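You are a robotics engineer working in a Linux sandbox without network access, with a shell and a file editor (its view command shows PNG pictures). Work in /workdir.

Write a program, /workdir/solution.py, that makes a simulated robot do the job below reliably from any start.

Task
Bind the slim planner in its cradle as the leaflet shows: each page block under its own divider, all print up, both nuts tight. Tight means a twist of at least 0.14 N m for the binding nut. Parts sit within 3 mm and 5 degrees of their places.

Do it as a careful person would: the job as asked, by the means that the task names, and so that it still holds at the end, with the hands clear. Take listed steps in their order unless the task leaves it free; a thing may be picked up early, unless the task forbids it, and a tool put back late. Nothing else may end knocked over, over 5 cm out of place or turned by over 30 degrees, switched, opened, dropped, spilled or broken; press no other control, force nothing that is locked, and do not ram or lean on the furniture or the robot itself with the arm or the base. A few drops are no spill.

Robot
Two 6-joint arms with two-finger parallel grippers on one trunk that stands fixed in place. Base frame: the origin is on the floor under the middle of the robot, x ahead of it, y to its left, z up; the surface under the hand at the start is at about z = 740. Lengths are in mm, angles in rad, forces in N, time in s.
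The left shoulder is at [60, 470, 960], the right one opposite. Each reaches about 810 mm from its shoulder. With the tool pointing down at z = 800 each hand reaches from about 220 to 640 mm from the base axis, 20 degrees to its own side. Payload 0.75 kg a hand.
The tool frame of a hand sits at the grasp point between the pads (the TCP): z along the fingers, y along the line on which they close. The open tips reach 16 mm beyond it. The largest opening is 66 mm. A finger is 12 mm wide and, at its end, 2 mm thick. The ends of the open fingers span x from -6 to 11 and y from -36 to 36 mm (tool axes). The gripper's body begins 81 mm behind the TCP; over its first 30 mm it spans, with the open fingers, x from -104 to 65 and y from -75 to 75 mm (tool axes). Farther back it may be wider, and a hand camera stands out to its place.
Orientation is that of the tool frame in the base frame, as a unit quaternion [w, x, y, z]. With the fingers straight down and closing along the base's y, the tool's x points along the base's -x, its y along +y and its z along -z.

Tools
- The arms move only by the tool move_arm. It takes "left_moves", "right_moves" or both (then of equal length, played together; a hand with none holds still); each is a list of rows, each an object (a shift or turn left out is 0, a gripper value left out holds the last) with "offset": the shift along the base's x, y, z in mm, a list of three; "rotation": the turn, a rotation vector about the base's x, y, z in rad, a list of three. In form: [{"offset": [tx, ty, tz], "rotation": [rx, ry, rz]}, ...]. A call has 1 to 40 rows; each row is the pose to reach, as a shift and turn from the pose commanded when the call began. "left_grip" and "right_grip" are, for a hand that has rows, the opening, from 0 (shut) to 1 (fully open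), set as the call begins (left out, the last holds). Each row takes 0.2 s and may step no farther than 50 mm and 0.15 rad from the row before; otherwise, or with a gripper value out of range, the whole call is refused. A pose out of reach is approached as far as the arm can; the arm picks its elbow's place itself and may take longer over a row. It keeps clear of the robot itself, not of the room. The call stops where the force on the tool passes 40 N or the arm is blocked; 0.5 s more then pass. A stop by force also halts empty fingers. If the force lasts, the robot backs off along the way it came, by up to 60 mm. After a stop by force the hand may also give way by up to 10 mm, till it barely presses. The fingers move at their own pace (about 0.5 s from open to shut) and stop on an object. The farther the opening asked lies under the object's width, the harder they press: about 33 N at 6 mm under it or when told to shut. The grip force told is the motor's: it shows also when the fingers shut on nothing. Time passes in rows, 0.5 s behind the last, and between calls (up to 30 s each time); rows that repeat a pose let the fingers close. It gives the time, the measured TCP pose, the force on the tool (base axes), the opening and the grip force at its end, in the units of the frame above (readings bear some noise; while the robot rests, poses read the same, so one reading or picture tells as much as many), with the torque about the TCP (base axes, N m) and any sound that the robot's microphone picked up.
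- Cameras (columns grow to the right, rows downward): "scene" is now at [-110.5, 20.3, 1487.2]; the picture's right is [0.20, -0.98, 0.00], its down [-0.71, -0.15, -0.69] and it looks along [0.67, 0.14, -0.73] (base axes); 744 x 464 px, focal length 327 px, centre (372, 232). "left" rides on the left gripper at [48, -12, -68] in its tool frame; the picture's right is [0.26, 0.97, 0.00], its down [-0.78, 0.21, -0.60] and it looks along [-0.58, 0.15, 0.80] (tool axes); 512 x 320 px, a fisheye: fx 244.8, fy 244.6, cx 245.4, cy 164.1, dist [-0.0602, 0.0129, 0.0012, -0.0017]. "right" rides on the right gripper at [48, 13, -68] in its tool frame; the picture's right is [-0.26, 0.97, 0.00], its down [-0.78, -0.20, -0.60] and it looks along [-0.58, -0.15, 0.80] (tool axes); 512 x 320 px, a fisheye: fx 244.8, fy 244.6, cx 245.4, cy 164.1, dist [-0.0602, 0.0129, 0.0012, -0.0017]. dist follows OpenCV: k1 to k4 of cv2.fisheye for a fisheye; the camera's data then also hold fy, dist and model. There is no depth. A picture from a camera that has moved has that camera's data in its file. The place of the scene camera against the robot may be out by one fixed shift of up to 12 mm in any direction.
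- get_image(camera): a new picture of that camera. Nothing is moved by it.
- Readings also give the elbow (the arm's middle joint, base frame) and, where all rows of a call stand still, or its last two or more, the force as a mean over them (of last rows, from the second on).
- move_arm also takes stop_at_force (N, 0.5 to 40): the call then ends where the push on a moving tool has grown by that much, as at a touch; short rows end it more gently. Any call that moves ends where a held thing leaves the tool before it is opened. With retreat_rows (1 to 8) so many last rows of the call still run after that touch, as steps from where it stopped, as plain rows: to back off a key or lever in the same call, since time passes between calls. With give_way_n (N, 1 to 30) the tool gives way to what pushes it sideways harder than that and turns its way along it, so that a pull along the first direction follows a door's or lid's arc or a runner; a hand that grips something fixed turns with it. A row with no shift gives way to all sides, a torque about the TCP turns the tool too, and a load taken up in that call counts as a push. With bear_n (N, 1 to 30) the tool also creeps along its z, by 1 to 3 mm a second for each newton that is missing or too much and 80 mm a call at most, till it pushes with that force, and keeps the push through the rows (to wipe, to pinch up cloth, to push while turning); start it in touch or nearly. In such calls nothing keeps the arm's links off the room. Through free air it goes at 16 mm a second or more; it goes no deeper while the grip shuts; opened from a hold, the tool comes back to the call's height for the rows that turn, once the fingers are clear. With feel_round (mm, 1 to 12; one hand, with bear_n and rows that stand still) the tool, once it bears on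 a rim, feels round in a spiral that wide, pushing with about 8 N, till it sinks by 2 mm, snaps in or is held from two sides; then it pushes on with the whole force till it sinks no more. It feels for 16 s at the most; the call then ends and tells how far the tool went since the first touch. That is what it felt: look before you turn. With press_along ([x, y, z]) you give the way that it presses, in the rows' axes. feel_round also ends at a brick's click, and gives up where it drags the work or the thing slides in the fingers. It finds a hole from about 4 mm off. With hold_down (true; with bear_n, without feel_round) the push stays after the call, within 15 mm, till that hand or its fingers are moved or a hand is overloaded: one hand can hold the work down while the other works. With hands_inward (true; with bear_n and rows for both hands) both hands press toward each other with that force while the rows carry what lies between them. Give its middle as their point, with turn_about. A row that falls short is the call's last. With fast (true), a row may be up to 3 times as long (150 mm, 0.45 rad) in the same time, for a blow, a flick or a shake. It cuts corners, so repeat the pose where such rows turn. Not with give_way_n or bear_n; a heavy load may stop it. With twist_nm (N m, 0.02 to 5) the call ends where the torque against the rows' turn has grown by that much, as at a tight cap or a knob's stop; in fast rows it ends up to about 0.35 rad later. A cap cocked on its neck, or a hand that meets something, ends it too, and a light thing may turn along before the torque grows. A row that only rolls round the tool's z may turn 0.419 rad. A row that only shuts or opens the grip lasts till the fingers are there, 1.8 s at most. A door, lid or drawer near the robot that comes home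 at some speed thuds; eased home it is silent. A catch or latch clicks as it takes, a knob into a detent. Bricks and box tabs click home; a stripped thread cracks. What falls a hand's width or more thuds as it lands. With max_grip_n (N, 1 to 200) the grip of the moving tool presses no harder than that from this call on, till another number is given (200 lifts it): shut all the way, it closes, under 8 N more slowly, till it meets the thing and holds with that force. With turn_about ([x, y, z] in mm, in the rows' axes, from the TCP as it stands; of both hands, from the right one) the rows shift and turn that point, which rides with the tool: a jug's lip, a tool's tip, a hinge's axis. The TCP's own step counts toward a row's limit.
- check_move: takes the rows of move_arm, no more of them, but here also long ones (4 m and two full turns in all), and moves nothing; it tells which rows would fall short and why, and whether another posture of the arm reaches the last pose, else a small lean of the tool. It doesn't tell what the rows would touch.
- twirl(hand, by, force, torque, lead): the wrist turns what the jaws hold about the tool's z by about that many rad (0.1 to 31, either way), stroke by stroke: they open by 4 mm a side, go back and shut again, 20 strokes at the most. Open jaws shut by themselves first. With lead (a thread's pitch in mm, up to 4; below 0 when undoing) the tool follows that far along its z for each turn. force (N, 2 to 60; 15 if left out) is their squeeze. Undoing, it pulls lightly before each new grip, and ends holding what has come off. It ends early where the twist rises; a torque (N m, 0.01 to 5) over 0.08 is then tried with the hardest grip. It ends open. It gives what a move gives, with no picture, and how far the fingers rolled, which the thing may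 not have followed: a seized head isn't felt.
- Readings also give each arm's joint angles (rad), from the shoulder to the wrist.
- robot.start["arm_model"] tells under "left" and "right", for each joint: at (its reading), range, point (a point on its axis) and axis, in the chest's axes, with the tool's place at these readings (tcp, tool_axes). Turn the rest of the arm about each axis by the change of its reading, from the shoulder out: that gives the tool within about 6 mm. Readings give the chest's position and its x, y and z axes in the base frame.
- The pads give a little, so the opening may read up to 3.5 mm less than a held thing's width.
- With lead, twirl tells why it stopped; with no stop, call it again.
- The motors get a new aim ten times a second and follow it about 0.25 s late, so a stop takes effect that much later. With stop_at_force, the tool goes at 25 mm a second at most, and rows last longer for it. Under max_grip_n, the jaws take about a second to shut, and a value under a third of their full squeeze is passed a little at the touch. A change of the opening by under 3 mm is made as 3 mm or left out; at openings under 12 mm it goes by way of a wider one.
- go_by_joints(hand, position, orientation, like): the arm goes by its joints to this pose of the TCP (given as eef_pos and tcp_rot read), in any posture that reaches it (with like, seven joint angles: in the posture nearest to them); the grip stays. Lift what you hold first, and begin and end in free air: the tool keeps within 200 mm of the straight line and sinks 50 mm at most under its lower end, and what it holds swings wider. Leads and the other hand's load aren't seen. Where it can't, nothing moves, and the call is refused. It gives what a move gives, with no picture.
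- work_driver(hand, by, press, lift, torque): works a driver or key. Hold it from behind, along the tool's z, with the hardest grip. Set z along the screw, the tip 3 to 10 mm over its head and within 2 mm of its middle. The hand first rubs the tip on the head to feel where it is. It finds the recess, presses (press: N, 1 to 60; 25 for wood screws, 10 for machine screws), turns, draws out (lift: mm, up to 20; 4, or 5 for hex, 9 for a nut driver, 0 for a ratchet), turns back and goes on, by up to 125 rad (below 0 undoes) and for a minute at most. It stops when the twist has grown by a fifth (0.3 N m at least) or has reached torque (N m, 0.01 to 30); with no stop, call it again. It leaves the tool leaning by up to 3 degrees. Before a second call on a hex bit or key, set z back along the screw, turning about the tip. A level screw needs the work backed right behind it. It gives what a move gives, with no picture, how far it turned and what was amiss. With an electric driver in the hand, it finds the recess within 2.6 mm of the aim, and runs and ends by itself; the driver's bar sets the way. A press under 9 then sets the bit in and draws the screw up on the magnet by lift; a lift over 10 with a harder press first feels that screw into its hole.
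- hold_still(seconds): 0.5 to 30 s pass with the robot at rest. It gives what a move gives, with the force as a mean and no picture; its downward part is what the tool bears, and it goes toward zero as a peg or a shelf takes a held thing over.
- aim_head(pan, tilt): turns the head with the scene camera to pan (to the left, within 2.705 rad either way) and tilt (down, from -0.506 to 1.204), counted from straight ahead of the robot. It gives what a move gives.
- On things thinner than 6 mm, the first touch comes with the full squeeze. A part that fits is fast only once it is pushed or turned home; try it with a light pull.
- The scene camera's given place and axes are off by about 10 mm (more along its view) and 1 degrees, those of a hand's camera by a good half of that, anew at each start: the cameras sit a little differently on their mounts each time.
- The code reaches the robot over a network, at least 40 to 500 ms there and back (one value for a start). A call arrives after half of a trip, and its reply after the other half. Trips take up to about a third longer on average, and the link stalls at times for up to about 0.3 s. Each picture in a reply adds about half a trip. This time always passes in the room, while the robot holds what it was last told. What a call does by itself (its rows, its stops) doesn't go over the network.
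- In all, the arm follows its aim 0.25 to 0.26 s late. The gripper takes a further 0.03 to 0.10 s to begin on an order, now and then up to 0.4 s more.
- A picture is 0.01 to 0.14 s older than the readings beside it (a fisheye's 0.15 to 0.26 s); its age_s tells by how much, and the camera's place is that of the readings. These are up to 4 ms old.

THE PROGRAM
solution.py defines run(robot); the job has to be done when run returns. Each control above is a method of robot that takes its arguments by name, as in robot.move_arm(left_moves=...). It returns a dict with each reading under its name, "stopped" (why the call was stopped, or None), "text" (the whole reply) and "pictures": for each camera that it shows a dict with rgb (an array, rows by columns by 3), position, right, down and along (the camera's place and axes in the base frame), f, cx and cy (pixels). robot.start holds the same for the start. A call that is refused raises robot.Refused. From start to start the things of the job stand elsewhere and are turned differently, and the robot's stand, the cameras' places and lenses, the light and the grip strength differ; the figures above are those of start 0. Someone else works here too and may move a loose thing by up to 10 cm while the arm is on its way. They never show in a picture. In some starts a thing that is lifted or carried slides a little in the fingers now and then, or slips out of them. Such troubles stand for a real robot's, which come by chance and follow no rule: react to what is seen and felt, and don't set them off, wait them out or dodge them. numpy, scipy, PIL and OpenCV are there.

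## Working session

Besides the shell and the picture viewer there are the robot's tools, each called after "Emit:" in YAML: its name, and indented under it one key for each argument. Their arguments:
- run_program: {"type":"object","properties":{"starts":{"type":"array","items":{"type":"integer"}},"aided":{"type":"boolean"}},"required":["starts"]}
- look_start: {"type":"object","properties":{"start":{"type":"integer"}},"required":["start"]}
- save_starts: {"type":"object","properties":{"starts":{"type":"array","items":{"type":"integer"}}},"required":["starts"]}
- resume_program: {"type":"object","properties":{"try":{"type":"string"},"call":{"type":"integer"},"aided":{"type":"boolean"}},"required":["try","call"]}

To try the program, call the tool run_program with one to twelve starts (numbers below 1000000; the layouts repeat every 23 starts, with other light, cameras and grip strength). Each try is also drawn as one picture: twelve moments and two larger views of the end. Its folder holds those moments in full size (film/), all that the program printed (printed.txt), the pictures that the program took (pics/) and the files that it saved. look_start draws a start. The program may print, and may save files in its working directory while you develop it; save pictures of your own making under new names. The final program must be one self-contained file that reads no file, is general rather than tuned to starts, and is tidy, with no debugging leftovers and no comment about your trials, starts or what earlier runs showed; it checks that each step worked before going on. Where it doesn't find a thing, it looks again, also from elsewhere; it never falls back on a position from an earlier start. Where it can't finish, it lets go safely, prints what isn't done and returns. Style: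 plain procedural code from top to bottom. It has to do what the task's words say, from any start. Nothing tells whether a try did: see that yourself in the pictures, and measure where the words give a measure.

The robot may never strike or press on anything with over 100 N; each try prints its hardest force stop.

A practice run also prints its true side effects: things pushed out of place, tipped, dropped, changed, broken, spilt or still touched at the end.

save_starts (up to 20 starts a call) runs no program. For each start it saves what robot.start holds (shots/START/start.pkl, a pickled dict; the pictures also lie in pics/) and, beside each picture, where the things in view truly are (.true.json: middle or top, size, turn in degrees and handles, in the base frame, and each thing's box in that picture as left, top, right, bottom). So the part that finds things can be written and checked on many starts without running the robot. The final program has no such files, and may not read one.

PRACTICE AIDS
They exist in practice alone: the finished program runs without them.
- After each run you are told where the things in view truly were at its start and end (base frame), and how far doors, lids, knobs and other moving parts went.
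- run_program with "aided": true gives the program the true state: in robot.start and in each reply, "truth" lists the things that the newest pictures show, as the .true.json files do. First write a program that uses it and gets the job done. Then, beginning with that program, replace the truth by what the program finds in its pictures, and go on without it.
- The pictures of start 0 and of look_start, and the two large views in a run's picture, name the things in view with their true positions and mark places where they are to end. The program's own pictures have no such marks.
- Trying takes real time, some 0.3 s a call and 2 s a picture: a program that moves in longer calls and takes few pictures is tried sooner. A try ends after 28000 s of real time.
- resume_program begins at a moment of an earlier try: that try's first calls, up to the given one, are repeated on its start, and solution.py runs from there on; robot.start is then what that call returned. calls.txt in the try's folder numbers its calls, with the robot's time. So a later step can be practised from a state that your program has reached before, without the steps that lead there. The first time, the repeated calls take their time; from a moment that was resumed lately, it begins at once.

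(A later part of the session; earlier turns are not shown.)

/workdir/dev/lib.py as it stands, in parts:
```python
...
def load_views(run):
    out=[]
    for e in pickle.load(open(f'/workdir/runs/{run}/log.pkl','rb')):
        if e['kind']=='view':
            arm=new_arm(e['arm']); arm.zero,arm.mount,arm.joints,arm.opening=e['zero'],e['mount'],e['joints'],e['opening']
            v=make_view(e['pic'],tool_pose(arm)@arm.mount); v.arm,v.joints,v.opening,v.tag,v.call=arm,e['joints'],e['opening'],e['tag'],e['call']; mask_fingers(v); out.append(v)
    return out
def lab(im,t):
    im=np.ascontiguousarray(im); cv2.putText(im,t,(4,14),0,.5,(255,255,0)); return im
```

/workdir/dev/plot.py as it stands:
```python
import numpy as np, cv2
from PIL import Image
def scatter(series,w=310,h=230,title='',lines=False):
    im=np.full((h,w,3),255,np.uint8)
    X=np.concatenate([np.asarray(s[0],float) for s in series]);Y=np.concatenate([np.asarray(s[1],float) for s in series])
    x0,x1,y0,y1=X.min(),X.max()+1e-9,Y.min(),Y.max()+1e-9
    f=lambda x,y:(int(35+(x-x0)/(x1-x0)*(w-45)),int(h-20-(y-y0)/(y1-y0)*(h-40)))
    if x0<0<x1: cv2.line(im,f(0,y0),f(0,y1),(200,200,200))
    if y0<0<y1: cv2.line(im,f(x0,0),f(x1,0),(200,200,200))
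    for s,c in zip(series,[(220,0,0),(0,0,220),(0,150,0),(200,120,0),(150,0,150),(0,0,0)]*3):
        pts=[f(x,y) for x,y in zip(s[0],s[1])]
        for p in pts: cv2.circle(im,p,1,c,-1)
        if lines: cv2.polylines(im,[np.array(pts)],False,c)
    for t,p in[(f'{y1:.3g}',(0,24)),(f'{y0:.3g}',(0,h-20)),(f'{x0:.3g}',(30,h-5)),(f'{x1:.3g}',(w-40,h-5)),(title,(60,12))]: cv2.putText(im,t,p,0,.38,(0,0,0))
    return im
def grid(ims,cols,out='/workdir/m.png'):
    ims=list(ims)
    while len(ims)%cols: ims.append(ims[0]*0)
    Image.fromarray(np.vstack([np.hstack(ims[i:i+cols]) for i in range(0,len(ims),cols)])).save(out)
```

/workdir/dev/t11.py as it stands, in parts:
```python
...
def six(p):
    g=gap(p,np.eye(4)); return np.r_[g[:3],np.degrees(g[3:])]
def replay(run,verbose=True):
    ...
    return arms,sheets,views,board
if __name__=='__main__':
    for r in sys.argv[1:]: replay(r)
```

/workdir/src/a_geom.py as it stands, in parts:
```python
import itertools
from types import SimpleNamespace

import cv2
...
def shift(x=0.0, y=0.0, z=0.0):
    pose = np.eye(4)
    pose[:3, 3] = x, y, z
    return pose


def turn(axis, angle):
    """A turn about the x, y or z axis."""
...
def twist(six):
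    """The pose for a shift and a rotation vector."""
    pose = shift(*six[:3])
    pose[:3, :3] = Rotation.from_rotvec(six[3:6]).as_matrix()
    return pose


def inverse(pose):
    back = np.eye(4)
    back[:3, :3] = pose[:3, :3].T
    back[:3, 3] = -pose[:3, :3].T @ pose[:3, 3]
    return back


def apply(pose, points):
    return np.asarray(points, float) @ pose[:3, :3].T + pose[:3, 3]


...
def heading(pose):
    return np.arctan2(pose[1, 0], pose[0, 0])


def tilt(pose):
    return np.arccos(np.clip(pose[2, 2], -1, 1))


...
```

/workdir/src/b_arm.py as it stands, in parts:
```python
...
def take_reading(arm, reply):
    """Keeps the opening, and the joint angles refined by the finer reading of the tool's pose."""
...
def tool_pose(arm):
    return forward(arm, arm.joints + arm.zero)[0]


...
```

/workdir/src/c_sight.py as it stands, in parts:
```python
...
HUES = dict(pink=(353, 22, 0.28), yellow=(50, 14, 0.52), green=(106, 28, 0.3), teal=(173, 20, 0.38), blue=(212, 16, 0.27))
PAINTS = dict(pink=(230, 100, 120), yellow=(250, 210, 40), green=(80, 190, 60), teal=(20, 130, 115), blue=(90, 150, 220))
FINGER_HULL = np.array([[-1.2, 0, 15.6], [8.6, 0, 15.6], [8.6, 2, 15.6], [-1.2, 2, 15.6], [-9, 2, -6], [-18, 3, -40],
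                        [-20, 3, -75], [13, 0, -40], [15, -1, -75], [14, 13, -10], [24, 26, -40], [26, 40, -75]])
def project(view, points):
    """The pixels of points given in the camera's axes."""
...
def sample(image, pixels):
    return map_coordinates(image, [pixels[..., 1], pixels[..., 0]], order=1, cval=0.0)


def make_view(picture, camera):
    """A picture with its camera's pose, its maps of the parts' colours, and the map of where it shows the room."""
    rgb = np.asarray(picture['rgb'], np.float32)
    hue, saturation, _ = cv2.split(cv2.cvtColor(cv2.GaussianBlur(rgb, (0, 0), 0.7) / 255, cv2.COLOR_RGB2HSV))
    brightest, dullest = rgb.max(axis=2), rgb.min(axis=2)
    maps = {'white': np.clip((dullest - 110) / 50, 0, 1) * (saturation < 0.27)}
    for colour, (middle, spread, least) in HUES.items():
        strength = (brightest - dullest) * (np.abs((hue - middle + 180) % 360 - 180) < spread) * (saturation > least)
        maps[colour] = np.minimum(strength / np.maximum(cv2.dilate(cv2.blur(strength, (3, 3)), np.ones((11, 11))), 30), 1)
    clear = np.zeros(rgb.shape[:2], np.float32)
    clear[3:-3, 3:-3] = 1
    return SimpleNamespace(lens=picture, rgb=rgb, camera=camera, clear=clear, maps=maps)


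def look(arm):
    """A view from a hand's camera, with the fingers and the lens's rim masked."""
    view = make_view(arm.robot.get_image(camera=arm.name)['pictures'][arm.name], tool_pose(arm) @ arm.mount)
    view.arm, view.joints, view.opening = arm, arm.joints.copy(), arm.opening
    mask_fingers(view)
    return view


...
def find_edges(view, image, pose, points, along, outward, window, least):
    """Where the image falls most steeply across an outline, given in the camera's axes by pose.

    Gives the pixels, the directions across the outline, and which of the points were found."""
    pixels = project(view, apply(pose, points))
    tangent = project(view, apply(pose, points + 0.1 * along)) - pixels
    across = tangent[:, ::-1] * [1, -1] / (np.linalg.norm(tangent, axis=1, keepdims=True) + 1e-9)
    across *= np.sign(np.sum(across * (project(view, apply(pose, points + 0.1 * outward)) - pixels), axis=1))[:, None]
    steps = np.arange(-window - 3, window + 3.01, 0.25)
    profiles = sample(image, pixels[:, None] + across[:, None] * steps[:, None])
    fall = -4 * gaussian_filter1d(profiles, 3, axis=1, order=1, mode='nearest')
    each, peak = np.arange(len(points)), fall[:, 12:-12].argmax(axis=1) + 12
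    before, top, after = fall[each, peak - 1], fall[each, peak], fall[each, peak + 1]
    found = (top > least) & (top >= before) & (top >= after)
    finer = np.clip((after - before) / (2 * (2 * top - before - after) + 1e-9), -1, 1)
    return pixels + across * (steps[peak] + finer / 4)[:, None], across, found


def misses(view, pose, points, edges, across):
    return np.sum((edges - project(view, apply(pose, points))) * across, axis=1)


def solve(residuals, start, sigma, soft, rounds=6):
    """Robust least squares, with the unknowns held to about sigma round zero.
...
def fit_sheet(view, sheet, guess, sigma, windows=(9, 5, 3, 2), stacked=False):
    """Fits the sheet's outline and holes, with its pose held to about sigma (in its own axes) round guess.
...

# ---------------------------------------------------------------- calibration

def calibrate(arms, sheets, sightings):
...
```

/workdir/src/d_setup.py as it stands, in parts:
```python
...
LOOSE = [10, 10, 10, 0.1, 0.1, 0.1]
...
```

```bash
cd /workdir; cat dev/t2.py | head -30; cat > dev/t12.py <<'EOF'
exec(open('/workdir/dev/t11.py').read().split("if __name__=='__main__':\n    for r")[0])
for run in sys.argv[1:]:
    arms,sheets,views,board=replay(run,False)
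    for v in views:
        S=[(s,f) for vv,s,f in LAST if vv is v]
        E=[]
        for s,f in S:
            # pose of the sheet as measured through the calibrated camera vs calibrated pose
            g=fit_sheet(v,s,s.pose,LOOSE)
            cam_meas=s.pose@inverse(g.pose)@v.camera
            E.append(np.r_[six(g.pose@inverse(s.pose))[3:]*0+0,] if 0 else np.r_[g.pose[:3,3]-s.pose[:3,3],six(g.pose@inverse(s.pose))[3:]])
        pic=v.lens
        # read camera vs joints model without zero
        print(v.arm.name[0],v.call,'age',pic.get('age_s'),'j',v.joints.round(2),len(S),np.mean(E,0).round(1) if E else '')
EOF
python3 dev/t12.py 014_start6 014_start13
```

```text
exec(open('/workdir/dev/lib.py').read())
TRUE={'back cover':(485,0,766,0),'pink block':(480,-207,764,0),'pink divider':(480,303,759,0),'yellow block':(622,270,764,90),'yellow divider':(480,-117,759,0),'green block':(480,213,764,0),'green divider':(480,-297,759,0),'blue block':(622,80,764,90),'blue divider':(480,123,759,0),'front cover':(625,-110,760,90)}
def tp(n): return shift(*TRUE[n][:3])@turn('z',np.radians(TRUE[n][3]))
def camera_pose(p):
    T=shift(*p['position']); T[:3,:3]=Rotation.from_matrix(np.c_[p['right'],p['down'],p['along']]).as_matrix(); return T
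if __name__=='__main__':
  for s in (0,1,2,3,6):
    E=old_pics(s); v=make_view(E[10]['pic'],camera_pose(E[10]['pic'])); t=time.time(); taken=[]
    for sh in leaflet_order():
        sh.pose,sc=search(v,sh,shift(520,0,762),450,np.pi,taken); taken.append(sh)
        print(s,sh.name,sh.pose[:2,3]-TRUE[sh.name][:2],round(np.degrees(heading(sh.pose))),round(sc,2),end=' | ')
    print(time.time()-t)
014_start6 False 17 s [ 14.63  -4.71  -2.36 -26.56  16.85 -83.86] [ 15.85   7.25  15.69 -46.61  13.43  18.16]
   dz [6.11 6.15 1.88 1.95 2.97 3.55 7.92 5.35 4.22 1.93] dh [-0.7 -1.4 -0.4 -0.3 -0.8 -0.4 -0.1 -0.  -0.3 -0.2]
l 15 age 0.227 j [ 0.6   0.34  1.9  -0.74  0.7  -1.84] 4 [ 0.6 -1.7 -0.9 -0.5 -0.  -0.1]
l 17 age 0.234 j [ 0.38  0.83  0.95  0.05  1.16 -2.62] 1 [ 1.6 -0.9  1.4 -1.4  0.   0. ]
l 19 age 0.24 j [ 0.75  0.62  1.39 -0.48  1.2  -1.8 ] 3 [-3.4 -0.1 -0.5  0.7  0.3  0.4]
l 21 age 0.233 j [ 0.8   0.52  1.61 -0.34  0.47 -2.24] 3 [ 0.8 -1.7  0.3 -1.  -0.1  0.1]
l 23 age 0.227 j [ 0.75  1.07  0.48 -0.26  1.62 -1.84] 4 [ 0.2 -0.7  1.3 -0.9  0.3  0.1]
l 25 age 0.234 j [ 0.98  0.99  0.73 -0.47  1.11 -2.3 ] 1 [ 0.1  0.2 -1.5 -0.4  0.2  0.2]
l 27 age 0.241 j [ 0.99  1.05  0.53  0.05  1.36 -2.62] 0 
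l 29 age 0.228 j [ 1.13  1.08  0.51 -0.44  1.57 -2.02] 2 [-0.4  2.3 -0.2  1.5 -0.3  0.6]
l 31 age 0.248 j [ 0.92  0.84  1.   -0.22  0.74 -2.39] 1 [ 5.9 -1.3  0.7 -1.8 -0.2  0.1]
l 33 age 0.241 j [ 0.75  1.07  0.49 -0.26  1.61 -1.84] 4 [ 0.3  1.8  0.9 -0.8  0.4  0.5]
l 35 age 0.227 j [ 0.87  0.6   1.45 -0.61  0.83 -2.04] 4 [-0.2 -0.3  0.2 -0.9 -1.2 -0.6]
l 37 age 0.244 j [ 0.59  0.46  1.6   0.06  0.87 -2.64] 3 [ 0.1  0.7  0.3 -0.7  0.2  0.6]
l 39 age 0.24 j [ 0.52  1.08  0.51 -0.44  1.57 -2.02] 1 [ 0.1  4.8  0.6 -0.1 -0.2  0.9]
l 41 age 0.242 j [ 0.51  0.27  2.02 -0.53  0.33 -2.02] 3 [-1.5  1.7  1.9 -0.8 -0.5 -0.1]
r 53 age 0.236 j [ 0.54  0.3   1.97 -0.77  0.68 -1.79] 1 [ 0.7  6.6 -3.4 -0.2  0.6  0.5]
r 55 age 0.233 j [ 0.56  0.39  1.72  0.06  0.82 -2.63] 2 [-0.2  0.5  1.2  0.3  0.8  0.2]
r 57 age 0.25 j [ 0.84  0.71  1.22 -0.46  1.27 -1.86] 2 [-0.9  1.1  3.7 -2.6  2.2  1. ]
r 59 age 0.247 j [ 0.61  0.86  0.98 -0.21  0.75 -2.39] 2 [ 1.3 -0.1  1.5 -0.1  0.8  0.4]
r 61 age 0.227 j [ 0.92  1.04  0.54 -0.27  1.59 -1.83] 2 [-3.   1.1  1.   0.1  0.4 -0.2]
r 63 age 0.243 j [ 0.88  1.09  0.54 -0.46  1.18 -2.33] 3 [-0.8  4.3 -0.6  0.1  0.1  0.6]
r 65 age 0.224 j [ 0.95  1.03  0.5   0.05  1.38 -2.62] 2 [-0.3  0.2 -3.   0.   0.9  0. ]
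r 67 age 0.239 j [ 1.09  1.1   0.47 -0.44  1.58 -2.03] 2 [ 0.1  0.8 -1.2 -0.5  0.3 -0.2]
r 69 age 0.246 j [ 0.81  1.09  0.54 -0.18  0.96 -2.46] 3 [ 1.6 -0.9 -1.3  0.5  0.6  0. ]
r 71 age 0.238 j [ 0.91  1.05  0.53 -0.27  1.59 -1.84] 2 [-1.3 -2.   1.9 -1.   0.6 -0.7]
r 73 age 0.244 j [ 0.67  1.02  0.66 -0.47  1.15 -2.31] 2 [ 1.3 -1.5  0.9 -1.1  0.   0.2]
r 75 age 0.251 j [ 0.7   0.56  1.44  0.06  0.94 -2.63] 2 [-3.6 -1.   0.4  0.   1.8  0.4]
r 77 age 0.247 j [ 0.72  0.55  1.51 -0.48  1.16 -1.77] 3 [ 0.2 -3.1  1.2 -0.6  0.  -1. ]
r 79 age 0.254 j [ 0.45  0.23  2.09 -0.59  0.3  -1.94] 1 [-2.2  0.3 -3.1  0.   0.4 -0. ]
014_start13 True 16 s [-11.23  -5.03  -5.11  49.06   1.35   3.59] [ 21.75   3.14  -1.12 -82.24   7.27  -6.02]
   dz [ 2.24  0.33  1.95  2.85  0.56  1.96 -0.53  2.86  1.74 -0.41] dh [-0.2 -0.4 -0.1 -0.2 -0.3 -0.3 -0.4 -0.3 -0.3 -0.2]
l 15 age 0.209 j [ 0.6   0.3   1.98 -0.77  0.69 -1.79] 3 [ 0.4 -0.1 -0.4  0.  -0.1 -0.2]
l 17 age 0.211 j [ 0.37  0.73  1.12  0.05  1.08 -2.62] 1 [ 0.2 -0.1  0.1  0.2 -1.2 -0. ]
l 19 age 0.21 j [ 0.74  0.57  1.46 -0.47  1.18 -1.78] 3 [-0.1  0.  -0.3  0.3 -0.4  0.1]
l 21 age 0.234 j [ 0.79  0.48  1.66 -0.38  0.45 -2.19] 3 [ 0.2  0.1 -0.5  0.2 -0.  -0. ]
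l 23 age 0.23 j [ 0.73  1.06  0.51 -0.27  1.61 -1.83] 3 [-0.1 -0.2  0.2 -0.9 -0.6 -0.2]
l 25 age 0.221 j [ 0.97  0.91  0.87 -0.5   1.06 -2.24] 4 [-0.  -0.3 -0.2 -0.3 -0.3 -0.2]
l 27 age 0.211 j [ 0.98  1.06  0.52  0.05  1.37 -2.61] 2 [-0.9 -0.5  0.2 -0.  -2.3 -0.2]
l 29 age 0.223 j [ 1.11  1.09  0.49 -0.44  1.58 -2.02] 3 [-0.2  0.4 -0.5  1.2 -0.7 -0.2]
l 31 age 0.226 j [ 0.91  0.79  1.09 -0.23  0.71 -2.36] 3 [ 0.   0.2 -0.4  1.1 -0.1  0.2]
l 33 age 0.205 j [ 0.73  1.04  0.55 -0.27  1.59 -1.83] 3 [ 0.3 -0.   0.1 -0.6 -0.6 -0.2]
l 35 age 0.229 j [ 0.86  0.55  1.53 -0.62  0.81 -2.01] 4 [-0.1  0.4 -0.5  0.  -0.4 -0. ]
l 37 age 0.217 j [ 0.59  0.41  1.68  0.06  0.84 -2.62] 3 [-0.1 -0.1  0.1  0.2 -0.6 -0.1]
l 39 age 0.221 j [ 0.5   0.98  0.7  -0.44  1.49 -1.97] 1 [-0.2 -0.1  0.1  0.1 -0.9  0. ]
l 41 age 0.235 j [ 0.51  0.23  2.09 -0.61  0.32 -1.91] 3 [ 0.3 -0.4 -0.6  0.  -0.2 -0.3]
r 53 age 0.18 j [ 0.58  0.34  1.91 -0.75  0.69 -1.83] 2 [ 0.1  0.2  0.1  0.5 -0.3 -0.1]
r 55 age 0.201 j [ 0.59  0.45  1.63  0.06  0.86 -2.64] 2 [ 0.3  0.3  0.2 -0.5 -0.4  0.2]
r 57 age 0.204 j [ 0.87  0.78  1.08 -0.46  1.33 -1.89] 4 [ 0.3 -0.1 -0.6  0.4  0.9  0.6]
r 59 age 0.192 j [ 0.64  0.95  0.83 -0.2   0.82 -2.42] 2 [-0.9 -0.3 -0.3 -0.8 -0.1 -0. ]
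r 61 age 0.202 j [ 0.94  1.06  0.5  -0.26  1.61 -1.85] 2 [ 0.5 -0.2 -0.1  0.4  0.2  0.4]
r 63 age 0.201 j [ 0.91  1.09  0.55 -0.46  1.18 -2.33] 4 [-0.4  0.2 -0.   0.   0.1 -0.5]
r 65 age 0.2 j [ 0.98  1.04  0.5   0.05  1.38 -2.62] 2 [ 0.1  0.4  0.2 -0.  -0.3  0.4]
r 67 age 0.19 j [ 1.11  1.09  0.5  -0.44  1.57 -2.03] 2 [ 0.6  1.3 -0.2 -0.2 -0.3  0.1]
r 69 age 0.193 j [ 0.84  1.06  0.59 -0.17  0.93 -2.46] 2 [-0.2 -0.3  0.1  0.1 -0.2  0.1]
r 71 age 0.196 j [ 0.94  1.07  0.5  -0.27  1.61 -1.84] 2 [ 0.1 -0.5  0.4  0.6  0.2  0.5]
r 73 age 0.19 j [ 0.7   1.11  0.49 -0.46  1.22 -2.35] 2 [-0.2  0.2 -0.2 -1.2 -0.   0.2]
r 75 age 0.202 j [ 0.72  0.61  1.34  0.06  0.98 -2.63] 3 [-0.1 -0.3 -0.2 -0.4 -0.1  0. ]
r 77 age 0.182 j [ 0.75  0.61  1.41 -0.48  1.19 -1.8 ] 3 [ 0.1 -0.5 -1.   0.1 -0.2  0. ]
r 79 age 0.194 j [ 0.49  0.27  2.03 -0.54  0.32 -2.  ] 2 [-0.  -0.1 -0.1  0.3 -0.1 -0.2]
```

```bash
cd /workdir; for s in 6 1 2 3 13; do echo start $s; sed -n 14,20p runs/014_start$s/calls.txt | cut -c1-100; done; sed -n 14,20p runs/013_start0/calls.txt | cut -c1-100; python3 - <<'EOF'
import pickle
L=pickle.load(open('/workdir/runs/014_start6/log.pkl','rb'))
print({k:v for k,v in L[8]['pic'].items() if k!='rgb'})
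EOF
```

```text
start 6
14 21.0 s move_arm
15 21.1 s get_image
16 23.0 s move_arm
17 23.1 s get_image
18 24.9 s move_arm
19 25.0 s get_image
20 27.1 s move_arm
start 1
14 20.8 s move_arm
15 20.9 s get_image
16 22.8 s move_arm
17 22.9 s get_image
18 24.9 s move_arm
19 25.0 s get_image
20 27.9 s move_arm
start 2
14 21.9 s move_arm
15 22.1 s get_image
16 24.0 s move_arm
17 24.1 s get_image
18 26.0 s move_arm
19 26.1 s get_image
20 28.2 s move_arm
start 3
14 21.7 s move_arm
15 21.9 s get_image
16 23.9 s move_arm
17 24.0 s get_image
18 25.9 s move_arm
19 26.1 s get_image
20 28.2 s move_arm
start 13
14 23.2 s move_arm
15 23.4 s get_image
16 25.4 s move_arm
17 25.6 s get_image
18 27.7 s move_arm
19 27.9 s get_image
20 30.2 s move_arm
14 23.9 s move_arm
15 24.2 s get_image
16 26.4 s move_arm
17 26.8 s get_image
18 28.9 s move_arm
19 29.2 s get_image
20 32.4 s move_arm
{'position': array([545.6, 129.2, 940.4]), 'right': array([ 0.7396, -0.672 , -0.037 ]), 'down': array([-0.6153, -0.6974,  0.3676]), 'along': array([-0.2729, -0.2492, -0.9292]), 'f': 244.8, 'cx': 245.4, 'cy': 164.1, 'fy': 244.6, 'dist': array([-0.0602,  0.0129,  0.0012, -0.0017]), 'model': 'fisheye', 'age_s': 0.227}
```

```bash
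cd /workdir; cat dev/t10.py; python3 dev/t10.py; tail -30 runs/013_start0/printed.txt; sed -n 455,470p runs/013_start0/calls.txt
```

```text
exec(open('/workdir/dev/lib.py').read())
ims=[]
for s in (1,2,3,13):
    w,_=pickle.load(open(f'/workdir/runs/014_start{s}/state_ready.pkl','rb'))
    d=shift(*w.back.pose[:3,3])@turn('z',heading(w.back.pose))@shift(-485,0,-766)
    V=[v for v in load_views(f'014_start{s}') if v.tag.startswith('nut')]
    for v in V:
        p=apply(d,list(map(float,v.tag.split()[1:4]))); u=project(v,apply(inverse(v.camera),p))
        ims.append(lab(cv2.resize(cv2.getRectSubPix(v.lens['rgb'],(76,76),tuple(map(float,u))),None,fx=2,fy=2,interpolation=cv2.INTER_CUBIC),f'{s} {v.call} t{v.tag.split()[4]}'))
grid(ims,10)
  [405] approach front cover right at [ 473.12 -115.71  762.08    0.      0.     -0.21] tip [ 6.   0.  -5.5] rest None
  [410] see_held [-0.03 -0.83 -0.07  0.03  0.5  -0.4 ] open 59.3
Trying again: the right arm did not get through: stopped in row 3 (right hand): the held thing left the tool; the commanded pose is now the measured one.
  [422] approach front cover right at [ 474.38 -117.38  761.5     0.      0.     -3.81] tip [ 6.   0.  -5.5] rest None
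  [433] settle failed (1.3, 1.0, 0.015, 0.02) [ 0.94 -0.33 -2.34  0.77  0.43  0.07]
  [436] see_held [ 1.18  0.57  1.85  0.98 -0.26  0.19] open 59.3
  [440] see_held LOST open 59.3
Trying again: the front cover slipped out.
Traceback (most recent call last):
  File "solution.py", line 1062, in run
    try: main(robot)
         ~~~~^^^^^^^
  File "solution.py", line 1092, in main
    bind_sheet(w,s); save_state(w,f's{i}')
    ~~~~~~~~~~^^^^^
  File "solution.py", line 1001, in bind_sheet
    arm, grip, rest = approach(work, sheet)
                      ~~~~~~~~^^^^^^^^^^^^^
  File "solution.py", line 1069, in g
    try: r=f(*a,**k)
           ~^^^^^^^^
  File "solution.py", line 872, in approach
    relocate(work, sheet)
    ~~~~~~~~^^^^^^^^^^^^^
  File "solution.py", line 1069, in g
    try: r=f(*a,**k)
           ~^^^^^^^^
  File "solution.py", line 860, in relocate
    raise Trouble(f'the {sheet.name} is not to be found')
<run_path>.Trouble: the front cover is not to be found
455 602.8 s move_arm
456 603.1 s get_image
457 604.8 s move_arm
458 610.0 s move_arm
459 615.5 s move_arm
460 617.0 s move_arm
461 618.0 s move_arm
462 618.3 s get_image
463 619.8 s move_arm
464 625.0 s move_arm
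465 629.8 s move_arm
```

View /workdir/m.png

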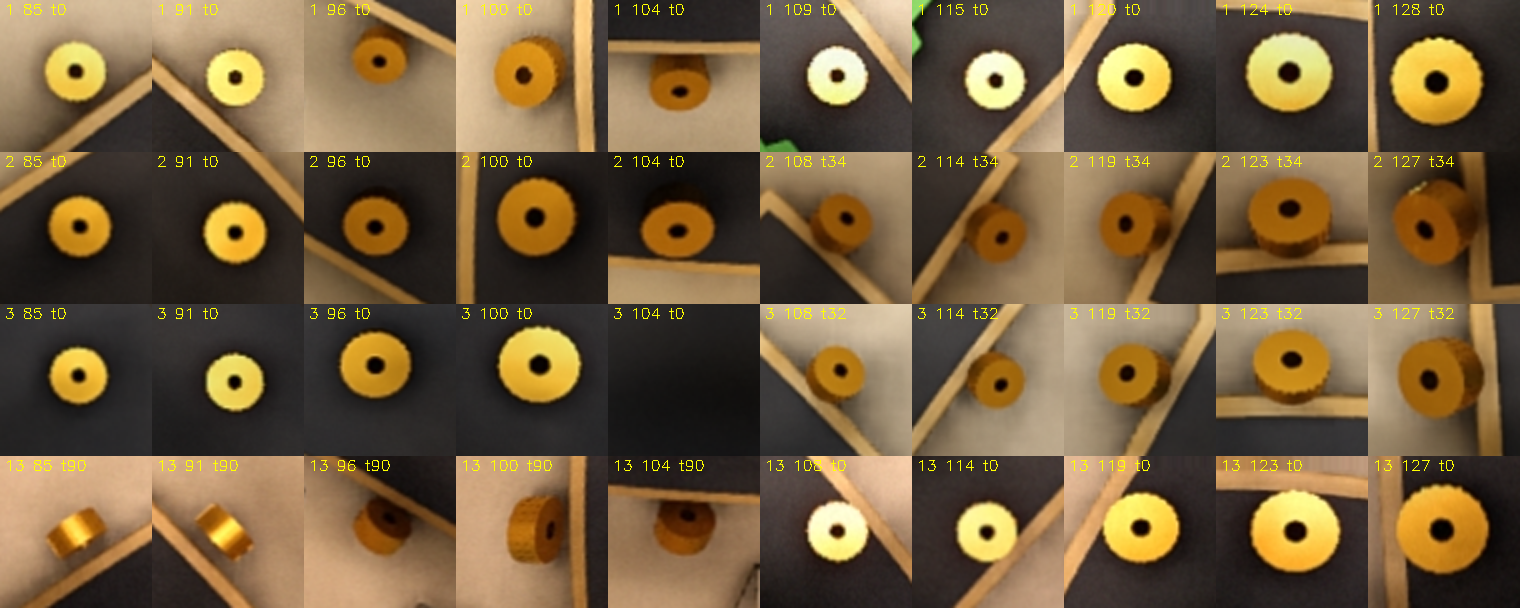

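View /workdir/start0/pics/000_scene.png

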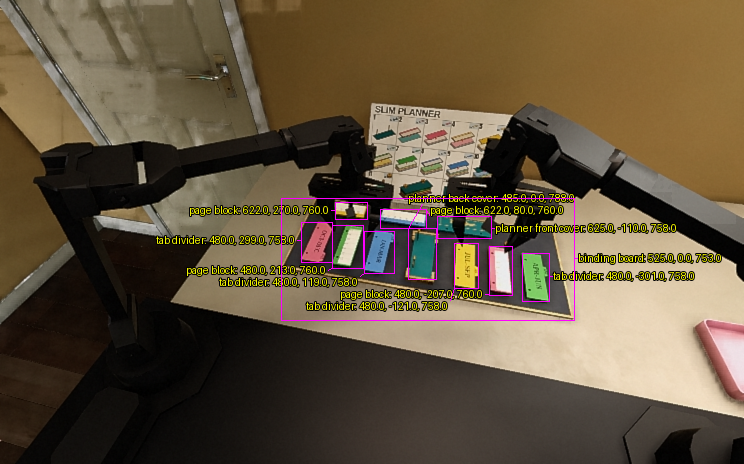

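```bash
cd /workdir; cat > dev/t13.py <<'EOF'
exec(open('/workdir/dev/lib.py').read())
import json
for s in range(23):
    f=glob.glob(f'/workdir/shots/{s}/pics/*scene*.true.json')+glob.glob(f'/workdir/shots/{s}/*scene*.true.json')
    if not f: continue
    T=json.load(open(f[0])); T=T if isinstance(T,list) else T.get('things',T)
    print(s,[(np.round(t['centre']).astype(int).tolist(),round(t.get('tilt',0))) for t in T if 'nut' in t['name']])
ims=[]
for s in (1,2,3,13):
    w,_=pickle.load(open(f'/workdir/runs/014_start{s}/state_ready.pkl','rb'))
    d=shift(*w.back.pose[:3,3])@turn('z',heading(w.back.pose))@shift(-485,0,-766)
    V=[v for v in load_views(f'014_start{s}') if v.tag.startswith('nut')]
    for v in V[::2]:
        p=apply(d,list(map(float,v.tag.split()[1:4]))); u=project(v,apply(inverse(v.camera),p))
        c=cv2.getRectSubPix(v.lens['rgb'],(76,76),tuple(map(float,u))); h=cv2.cvtColor(cv2.GaussianBlur(c.astype(np.float32),(0,0),.7)/255,cv2.COLOR_RGB2HSV)
        up=lambda a:cv2.resize(np.clip(a,0,255).astype(np.uint8),None,fx=1,fy=1)
        g=lambda a:np.dstack([up(a)]*3)
        ims.append(np.vstack([c,g(h[...,1]*255),g((h[...,0]-20)*6),g(h[...,2]*255)]))
grid([cv2.resize(i,None,fx=1.0,fy=1.0) for i in ims],20)
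EOF
python3 dev/t13.py
```

```text
0 [([674, -305, 754], 0), ([579, -237, 754], 0)]
1 [([690, -309, 745], 0), ([519, -358, 754], 0)]
2 [([648, -253, 754], 0)]
3 [([628, -333, 754], 0)]
4 [([685, -305, 745], 0), ([645, -360, 754], 0)]
5 [([668, -295, 754], 0), ([593, -393, 745], 0)]
6 [([653, -390, 749], 29), ([494, -394, 749], 90)]
7 [([594, -236, 754], 0), ([584, -325, 754], 0)]
8 [([579, -235, 754], 0), ([503, -372, 754], 0)]
9 [([645, -298, 754], 0), ([528, -362, 754], 0)]
10 [([587, -226, 754], 0), ([514, -360, 754], 0)]
11 [([466, -395, 745], 0), ([588, -394, 745], 0)]
12 [([599, -395, 745], 0), ([502, -374, 754], 0)]
13 [([686, -229, 749], 90), ([474, -364, 754], 0)]
14 [([624, -370, 754], 0), ([578, -393, 745], 0)]
15 [([641, -285, 754], 0), ([481, -392, 749], 90)]
16 [([517, -365, 754], 0), ([590, -321, 754], 0)]
17 [([603, -240, 754], 0), ([581, -368, 754], 0)]
18 [([665, -245, 754], 0), ([501, -374, 754], 0)]
19 [([659, -318, 754], 0), ([562, -392, 749], 90)]
```

View /workdir/m.png

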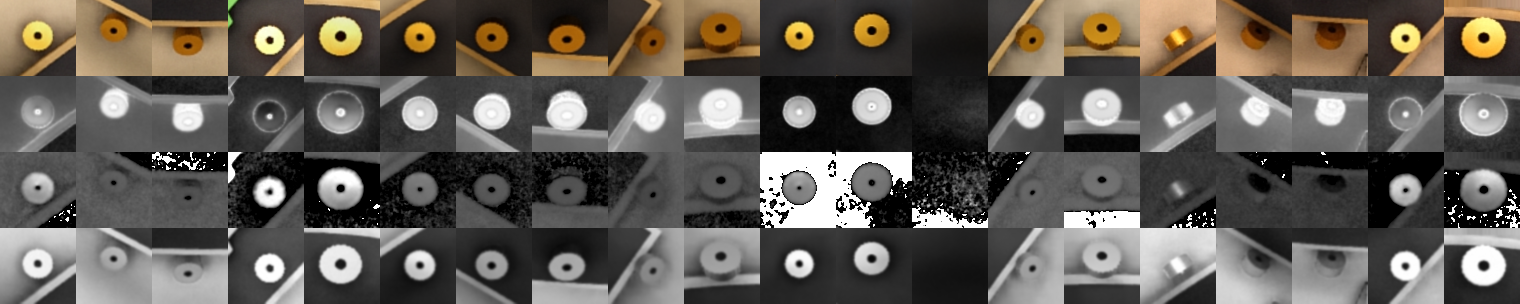

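```bash
cd /workdir; python3 - <<'EOF'
import re
p='src/c_sight.py'; s=open(p).read()
s=s.replace("""    for colour, (middle, spread, least) in HUES.items():
        strength""","""    maps['brass'] = np.maximum(np.clip((saturation - 0.6) / 0.15, 0, 1) * (np.abs(hue - 38) < 26) * (brightest > 25),
                               np.clip((np.minimum(rgb[..., 0], rgb[..., 1]) - 215) / 20, 0, 1))
    for colour, (middle, spread, least) in HUES.items():
        strength""")
s=s.replace("""    view = make_view(arm.robot.get_image(camera=arm.name)['pictures'][arm.name], tool_pose(arm) @ arm.mount)
""","""    time.sleep(PICTURE_DELAY)
    reply = arm.robot.get_image(camera=arm.name)
    take_reading(arm, reply)
    view = make_view(reply['pictures'][arm.name], tool_pose(arm) @ arm.mount)
""")
s=s.replace("FINGER_HULL =","PICTURE_DELAY = 0.45\nFINGER_HULL =",1)
s=s.replace("""    \"\"\"Where the image falls most steeply across an outline, given in the camera's axes by pose.
""","""    \"\"\"Where a grey image falls, or a coloured one changes, most steeply across an outline, given in the camera's axes by pose.
""")
s=s.replace("""    profiles = sample(image, pixels[:, None] + across[:, None] * steps[:, None])
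    fall = -4 * gaussian_filter1d(profiles, 3, axis=1, order=1, mode='nearest')
""","""    profiles = [sample(layer, pixels[:, None] + across[:, None] * steps[:, None]) for layer in np.atleast_3d(image).transpose(2, 0, 1)]
    fall = -4 * gaussian_filter1d(profiles, 3, axis=2, order=1, mode='nearest')
    fall = fall[0] if len(fall) == 1 else np.linalg.norm(fall, axis=0)
""")
s=s.replace("""# ---------------------------------------------------------------- calibration
""",'''# ---------------------------------------------------------------- the nuts
# A nut's pose lies in its middle, with z along its bore.

NUT_RADIUS, NUT_HEIGHT, BORE_RADIUS = 10.0, 10.0, 2.5
SPOKES = np.array([turn('z', angle)[:3, 0] for angle in np.arange(28) * np.pi / 14])


def brass_spots(view, middle, reach, allowed=None):
    """The places within reach of middle where the view shows a patch of brass of a nut's size, the likeliest first."""
    x, y = np.meshgrid(*[np.arange(-reach - 20, reach + 20.1, 2.0)] * 2, indexing='ij')
    places = np.stack([x, y, 0 * x], axis=-1) + middle
    pixels = project(view, apply(inverse(view.camera), places))
    brass = sample(view.maps['brass'] * view.clear, pixels) * (allowed(places) if allowed else True)
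    radius = 2.0 * np.hypot(*np.indices((21, 21)) - 10)
    disc, ring = radius < NUT_RADIUS, (radius > 15) & (radius < 21)
    score = cv2.filter2D(np.float32(brass), -1, disc / disc.sum() - 1.5 * ring / ring.sum())
    peaks = (score > 0.2) & (score == cv2.dilate(score, np.ones((11, 11))))
    return places[peaks][np.argsort(-score[peaks])]


def nut_outline(view, pose):
    """Points on the edges that a nut shows to a view, with their directions along and outward, and which are the bore's."""
    eye = apply(inverse(pose), view.camera[:3, 3])
    up, toward = np.array([0, 0, np.sign(eye[2])]), eye * [1, 1, 0] / np.hypot(*eye[:2])
    sides = SPOKES[(SPOKES @ eye - NUT_RADIUS) > 0.12 * np.linalg.norm(eye)]
    rings = [(SPOKES, NUT_RADIUS, 1), (sides, NUT_RADIUS, -1), (SPOKES[::2] if abs(eye[2]) > 0.3 * np.linalg.norm(eye) else [], BORE_RADIUS, 1)]
    rows = [(radius * spoke + face * up * NUT_HEIGHT / 2, np.cross(spoke, up), spoke + face * up)
            for spokes, radius, face in rings for spoke in spokes]
    bore = np.arange(len(rows)) >= len(SPOKES) + len(sides)
    if np.hypot(*eye[:2]) > 0.5 * np.linalg.norm(eye):
        angle = np.arccos(NUT_RADIUS / np.hypot(*eye[:2]))
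        flanks = [apply(turn('z', side * angle), toward) for side in (-1, 1)]
        rows += [(NUT_RADIUS * flank + z * up, up, flank) for flank in flanks for z in (-2.5, 0, 2.5)]
    return *np.array(rows).transpose(1, 0, 2), np.r_[bore, np.zeros(len(rows) - len(bore), bool)]


def fit_nut(view, guess, sigma, windows=(4, 2.5, 1.5)):
    """Fits a nut's edges, with its pose held to about sigma (in its own axes) round guess.

    Gives the pose, and the share of the edges in view that agrees."""
    start, change, image = inverse(view.camera) @ guess, np.zeros(7), np.dstack([view.rgb, 60 * view.maps['brass']])
    for window in windows:
        points, along, outward, bore = nut_outline(view, guess @ twist(change))
        pixels, across, found = find_edges(view, image, start @ twist(change), points, along, outward, window, 5)
        shown = sample(view.clear, pixels) > 0.99
        used = shown & found

        def residuals(seven):
            return (misses(view, start @ twist(seven), points[used], pixels[used], across[used]) - seven[6] * bore[used]) / 0.5

        change, left, _ = solve(residuals, change, [*sigma, 0.5], window / 2, rounds=4)
    return SimpleNamespace(pose=guess @ twist(change), share=np.sum(np.abs(left) < 1.5) / max(shown.sum(), 0.5 * len(shown)))


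def nut_likeness(view, pose):
    """How well (up to 1) the brass in a view fills a nut's silhouette, keeps within it, and leaves its bore dark."""
    camera = inverse(view.camera) @ pose
    rims = [project(view, apply(camera, NUT_RADIUS * SPOKES + [0, 0, z])) for z in (-NUT_HEIGHT / 2, NUT_HEIGHT / 2)]
    hull = cv2.convexHull(np.float32(np.concatenate(rims)))[:, 0]
    middle = hull.mean(axis=0)
    inside, outside = (sample(view.maps['brass'], middle + (hull - middle) * scale).mean() for scale in (0.85, 1.2))
    face = np.sign(apply(inverse(pose), view.camera[:3, 3])[2]) * NUT_HEIGHT / 2
    bore, ring = (sample(view.rgb[..., 0], project(view, apply(camera, radius * SPOKES + [0, 0, face]))).mean() for radius in (1.2, 5))
    return 0.7 * (inside - outside) + 0.3 * (1 - bore / (ring + 1))


def see_nut(view, spot, floor):
    """The pose of a nut near a spot, be it flat, leaning or on edge, on a surface at about this height; or None."""
    ray, guesses = spot - view.camera[:3, 3], []
    for lean, count in ((0, 1), (0.55, 12), (1.05, 12), (np.pi / 2, 12)):
        height = floor + NUT_RADIUS * np.sin(lean) + NUT_HEIGHT / 2 * np.cos(lean)
        middle = shift(*spot + ray * (height - spot[2]) / ray[2])
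        turns = [turn('z', angle) @ turn('y', lean) for angle in np.arange(count) * 2 * np.pi / count]
        turns.sort(key=lambda turned: -nut_likeness(view, middle @ turned))
        guesses += [max((shift(x, y) @ middle @ turned for x in (-2, -1, 0, 1, 2) for y in (-2, -1, 0, 1, 2)),
                        key=lambda pose: nut_likeness(view, pose)) for turned in turns[:3]]
    fits = [fit_nut(view, guess, [3, 3, 3, *[0.15 if tilt(guess) else 0.002] * 2, 0.001]) for guess in guesses]
    scores = [fit.share + nut_likeness(view, fit.pose) + 0.1 * (tilt(fit.pose) < 0.05) for fit in fits]
    if DEBUG: DEBUG(fits, scores)
    return fits[np.argmax(scores)].pose if max(scores) > 1.1 else None


# ---------------------------------------------------------------- calibration
''')
open(p,'w').write(s)
p='src/a_geom.py'; s=open(p).read(); s=s.replace("import itertools\n","import itertools\nimport time\n",1); open(p,'w').write(s)
EOF
cat > dev/t14.py <<'EOF'
exec(open('/workdir/dev/lib.py').read())
def drawnut(v,pose,c,k=2,n=76):
    u0=project(v,apply(inverse(v.camera),c)); im=cv2.resize(cv2.getRectSubPix(v.lens['rgb'],(n,n),tuple(map(float,u0))),None,fx=k,fy=k,interpolation=cv2.INTER_CUBIC)
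    if pose is not None:
        for u in project(v,apply(inverse(v.camera)@pose,nut_outline(v,pose)[0])):
            q=np.round((u-u0+n/2)*k-.5).astype(int); cv2.circle(im,(int(q[0]),int(q[1])),1 if k>2 else 0,(0,120,255),-1)
    return im
if __name__=='__main__':
  ims=[]
  for s in (1,2,3,13):
    w,_=pickle.load(open(f'/workdir/runs/014_start{s}/state_ready.pkl','rb'))
    d=shift(*w.back.pose[:3,3])@turn('z',heading(w.back.pose))@shift(-485,0,-766)
    V=[v for v in load_views(f'014_start{s}') if v.tag.startswith('nut')]
    for v in V:
        T=list(map(float,v.tag.split()[1:5])); p=apply(d,T[:3]); t=time.time()
        spots=brass_spots(v,p,30); info=[]
        DEBUG=lambda f,sc:info.extend([round(max(sc),2),round(sc[0],2),round(f[int(np.argmax(sc))].share,2)])
        floor=w.board.pose[2,3]-(0 if T[2]>752 else 9)
        pose=see_nut(v,spots[0],floor) if len(spots) else None
        print(s,v.call,T[3],len(spots),None if pose is None else (pose[:3,3]-p).round(1).tolist()+[round(np.degrees(tilt(pose))),round(np.degrees(np.arctan2(pose[1,2],pose[0,2])))],info,round(time.time()-t,2))
        ims.append(lab(drawnut(v,pose,p),f'{s} {v.call}'))
  grid(ims,10)
EOF
python3 dev/t14.py
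```

```text
1 85 0.0 1 [1.3, -0.9, 0.8, 0, -43] [np.float64(1.75), np.float64(1.75), np.float64(1.0)] 0.17
1 91 0.0 1 [1.7, -2.0, 1.9, 0, 23] [np.float64(1.96), np.float64(1.96), np.float64(1.0)] 0.17
1 96 0.0 1 [-5.9, -3.1, -4.6, 0, -10] [np.float64(1.93), np.float64(1.93), np.float64(0.86)] 0.17
1 100 0.0 2 [0.8, -1.4, -0.9, 1, 179] [np.float64(2.03), np.float64(1.99), np.float64(1.0)] 0.17
1 104 0.0 1 [0.4, -1.6, 2.0, 0, -163] [np.float64(1.88), np.float64(1.88), np.float64(0.85)] 0.17
1 109 0.0 3 [0.1, -0.5, 3.1, 0, -61] [np.float64(2.04), np.float64(2.04), np.float64(1.0)] 0.16
1 115 0.0 1 [1.0, -2.7, 3.3, 0, -66] [np.float64(2.05), np.float64(2.05), np.float64(1.0)] 0.16
1 120 0.0 3 [0.7, -1.3, 0.3, 0, 35] [np.float64(1.96), np.float64(1.96), np.float64(1.0)] 0.16
1 124 0.0 1 [0.9, -1.6, 0.7, 0, 101] [np.float64(1.84), np.float64(1.84), np.float64(1.0)] 0.16
1 128 0.0 2 [0.8, -1.1, 0.3, 9, -151] [np.float64(1.79), np.float64(1.75), np.float64(1.0)] 0.16
2 85 0.0 1 [-0.2, -1.4, 0.4, 0, -85] [np.float64(2.08), np.float64(2.08), np.float64(1.0)] 0.17
2 91 0.0 1 [0.9, -2.5, 2.5, 0, 52] [np.float64(1.86), np.float64(1.86), np.float64(1.0)] 0.17
2 96 0.0 1 [-0.5, -1.7, -2.8, 0, -143] [np.float64(1.82), np.float64(1.82), np.float64(0.92)] 0.17
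2 100 0.0 1 [-1.0, -3.1, -3.3, 2, -158] [np.float64(1.96), np.float64(1.86), np.float64(0.88)] 0.17
2 104 0.0 1 [2.7, -1.5, 2.4, 73, -173] [np.float64(1.39), np.float64(0.75), np.float64(0.71)] 0.17
2 108 34.0 1 [-0.3, -2.1, -2.1, 36, -90] [np.float64(1.75), np.float64(1.33), np.float64(0.9)] 0.17
2 114 34.0 1 [-0.0, -3.0, -1.8, 35, -89] [np.float64(1.74), np.float64(1.31), np.float64(0.88)] 0.17
2 119 34.0 1 [-0.1, -1.7, -2.2, 34, -87] [np.float64(1.7), np.float64(1.17), np.float64(0.9)] 0.17
2 123 34.0 1 [0.3, -2.2, -4.1, 36, -90] [np.float64(1.78), np.float64(1.42), np.float64(0.95)] 0.16
2 127 34.0 1 None [np.float64(0.94), np.float64(0.89), np.float64(0.42)] 0.17
3 85 0.0 1 [0.9, -1.9, -0.1, 0, -11] [np.float64(1.89), np.float64(1.89), np.float64(1.0)] 0.16
3 91 0.0 1 [1.3, -2.2, 0.2, 0, 87] [np.float64(1.59), np.float64(1.59), np.float64(1.0)] 0.16
3 96 0.0 1 [-3.2, -3.2, -5.9, 0, 30] [np.float64(2.04), np.float64(2.04), np.float64(0.95)] 0.16
3 100 0.0 1 [-1.7, -4.2, -4.3, 0, 139] [np.float64(1.85), np.float64(1.85), np.float64(1.0)] 0.16
3 104 0.0 0 None [] 0.0
3 108 32.0 1 [1.5, -1.0, -1.2, 33, -88] [np.float64(1.9), np.float64(1.32), np.float64(0.93)] 0.17
3 114 32.0 1 [1.4, -2.2, -2.6, 32, -89] [np.float64(1.9), np.float64(1.38), np.float64(0.93)] 0.17
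3 119 32.0 1 [-0.5, -1.7, -3.0, 32, -88] [np.float64(1.89), np.float64(1.38), np.float64(0.93)] 0.17
3 123 32.0 1 [0.1, -3.2, -3.7, 32, -92] [np.float64(1.95), np.float64(1.57), np.float64(0.98)] 0.16
3 127 32.0 1 [-0.5, -0.8, -2.4, 33, -91] [np.float64(1.84), np.float64(1.31), np.float64(0.88)] 0.16
13 85 90.0 1 [-0.4, 0.0, -2.0, 91, 180] [np.float64(1.3), np.float64(0.73), np.float64(0.74)] 0.16
13 91 90.0 1 [-1.1, 0.3, -0.2, 91, -180] [np.float64(1.36), np.float64(0.78), np.float64(0.81)] 0.16
13 96 90.0 1 [-2.9, -0.5, -0.3, 91, 0] [np.float64(1.68), np.float64(0.93), np.float64(0.95)] 0.17
13 100 90.0 1 [-1.7, -0.5, -0.9, 91, 0] [np.float64(1.71), np.float64(0.95), np.float64(0.88)] 0.17
13 104 90.0 1 [-2.5, -0.2, -1.2, 90, 179] [np.float64(1.69), np.float64(1.17), np.float64(0.83)] 0.18
13 108 0.0 1 [0.0, -0.6, 0.8, 0, -11] [np.float64(2.03), np.float64(2.03), np.float64(1.0)] 0.17
13 114 0.0 1 [0.0, 0.4, 0.3, 0, 44] [np.float64(1.99), np.float64(1.99), np.float64(1.0)] 0.17
13 119 0.0 1 [-1.7, -0.5, 0.0, 0, -159] [np.float64(2.01), np.float64(2.01), np.float64(1.0)] 0.16
13 123 0.0 1 [-0.6, -0.6, -0.6, 0, 37] [np.float64(1.98), np.float64(1.98), np.float64(1.0)] 0.16
13 127 0.0 3 [-1.3, -0.1, -0.8, 0, -62] [np.float64(2.03), np.float64(2.03), np.float64(0.98)] 0.16
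```

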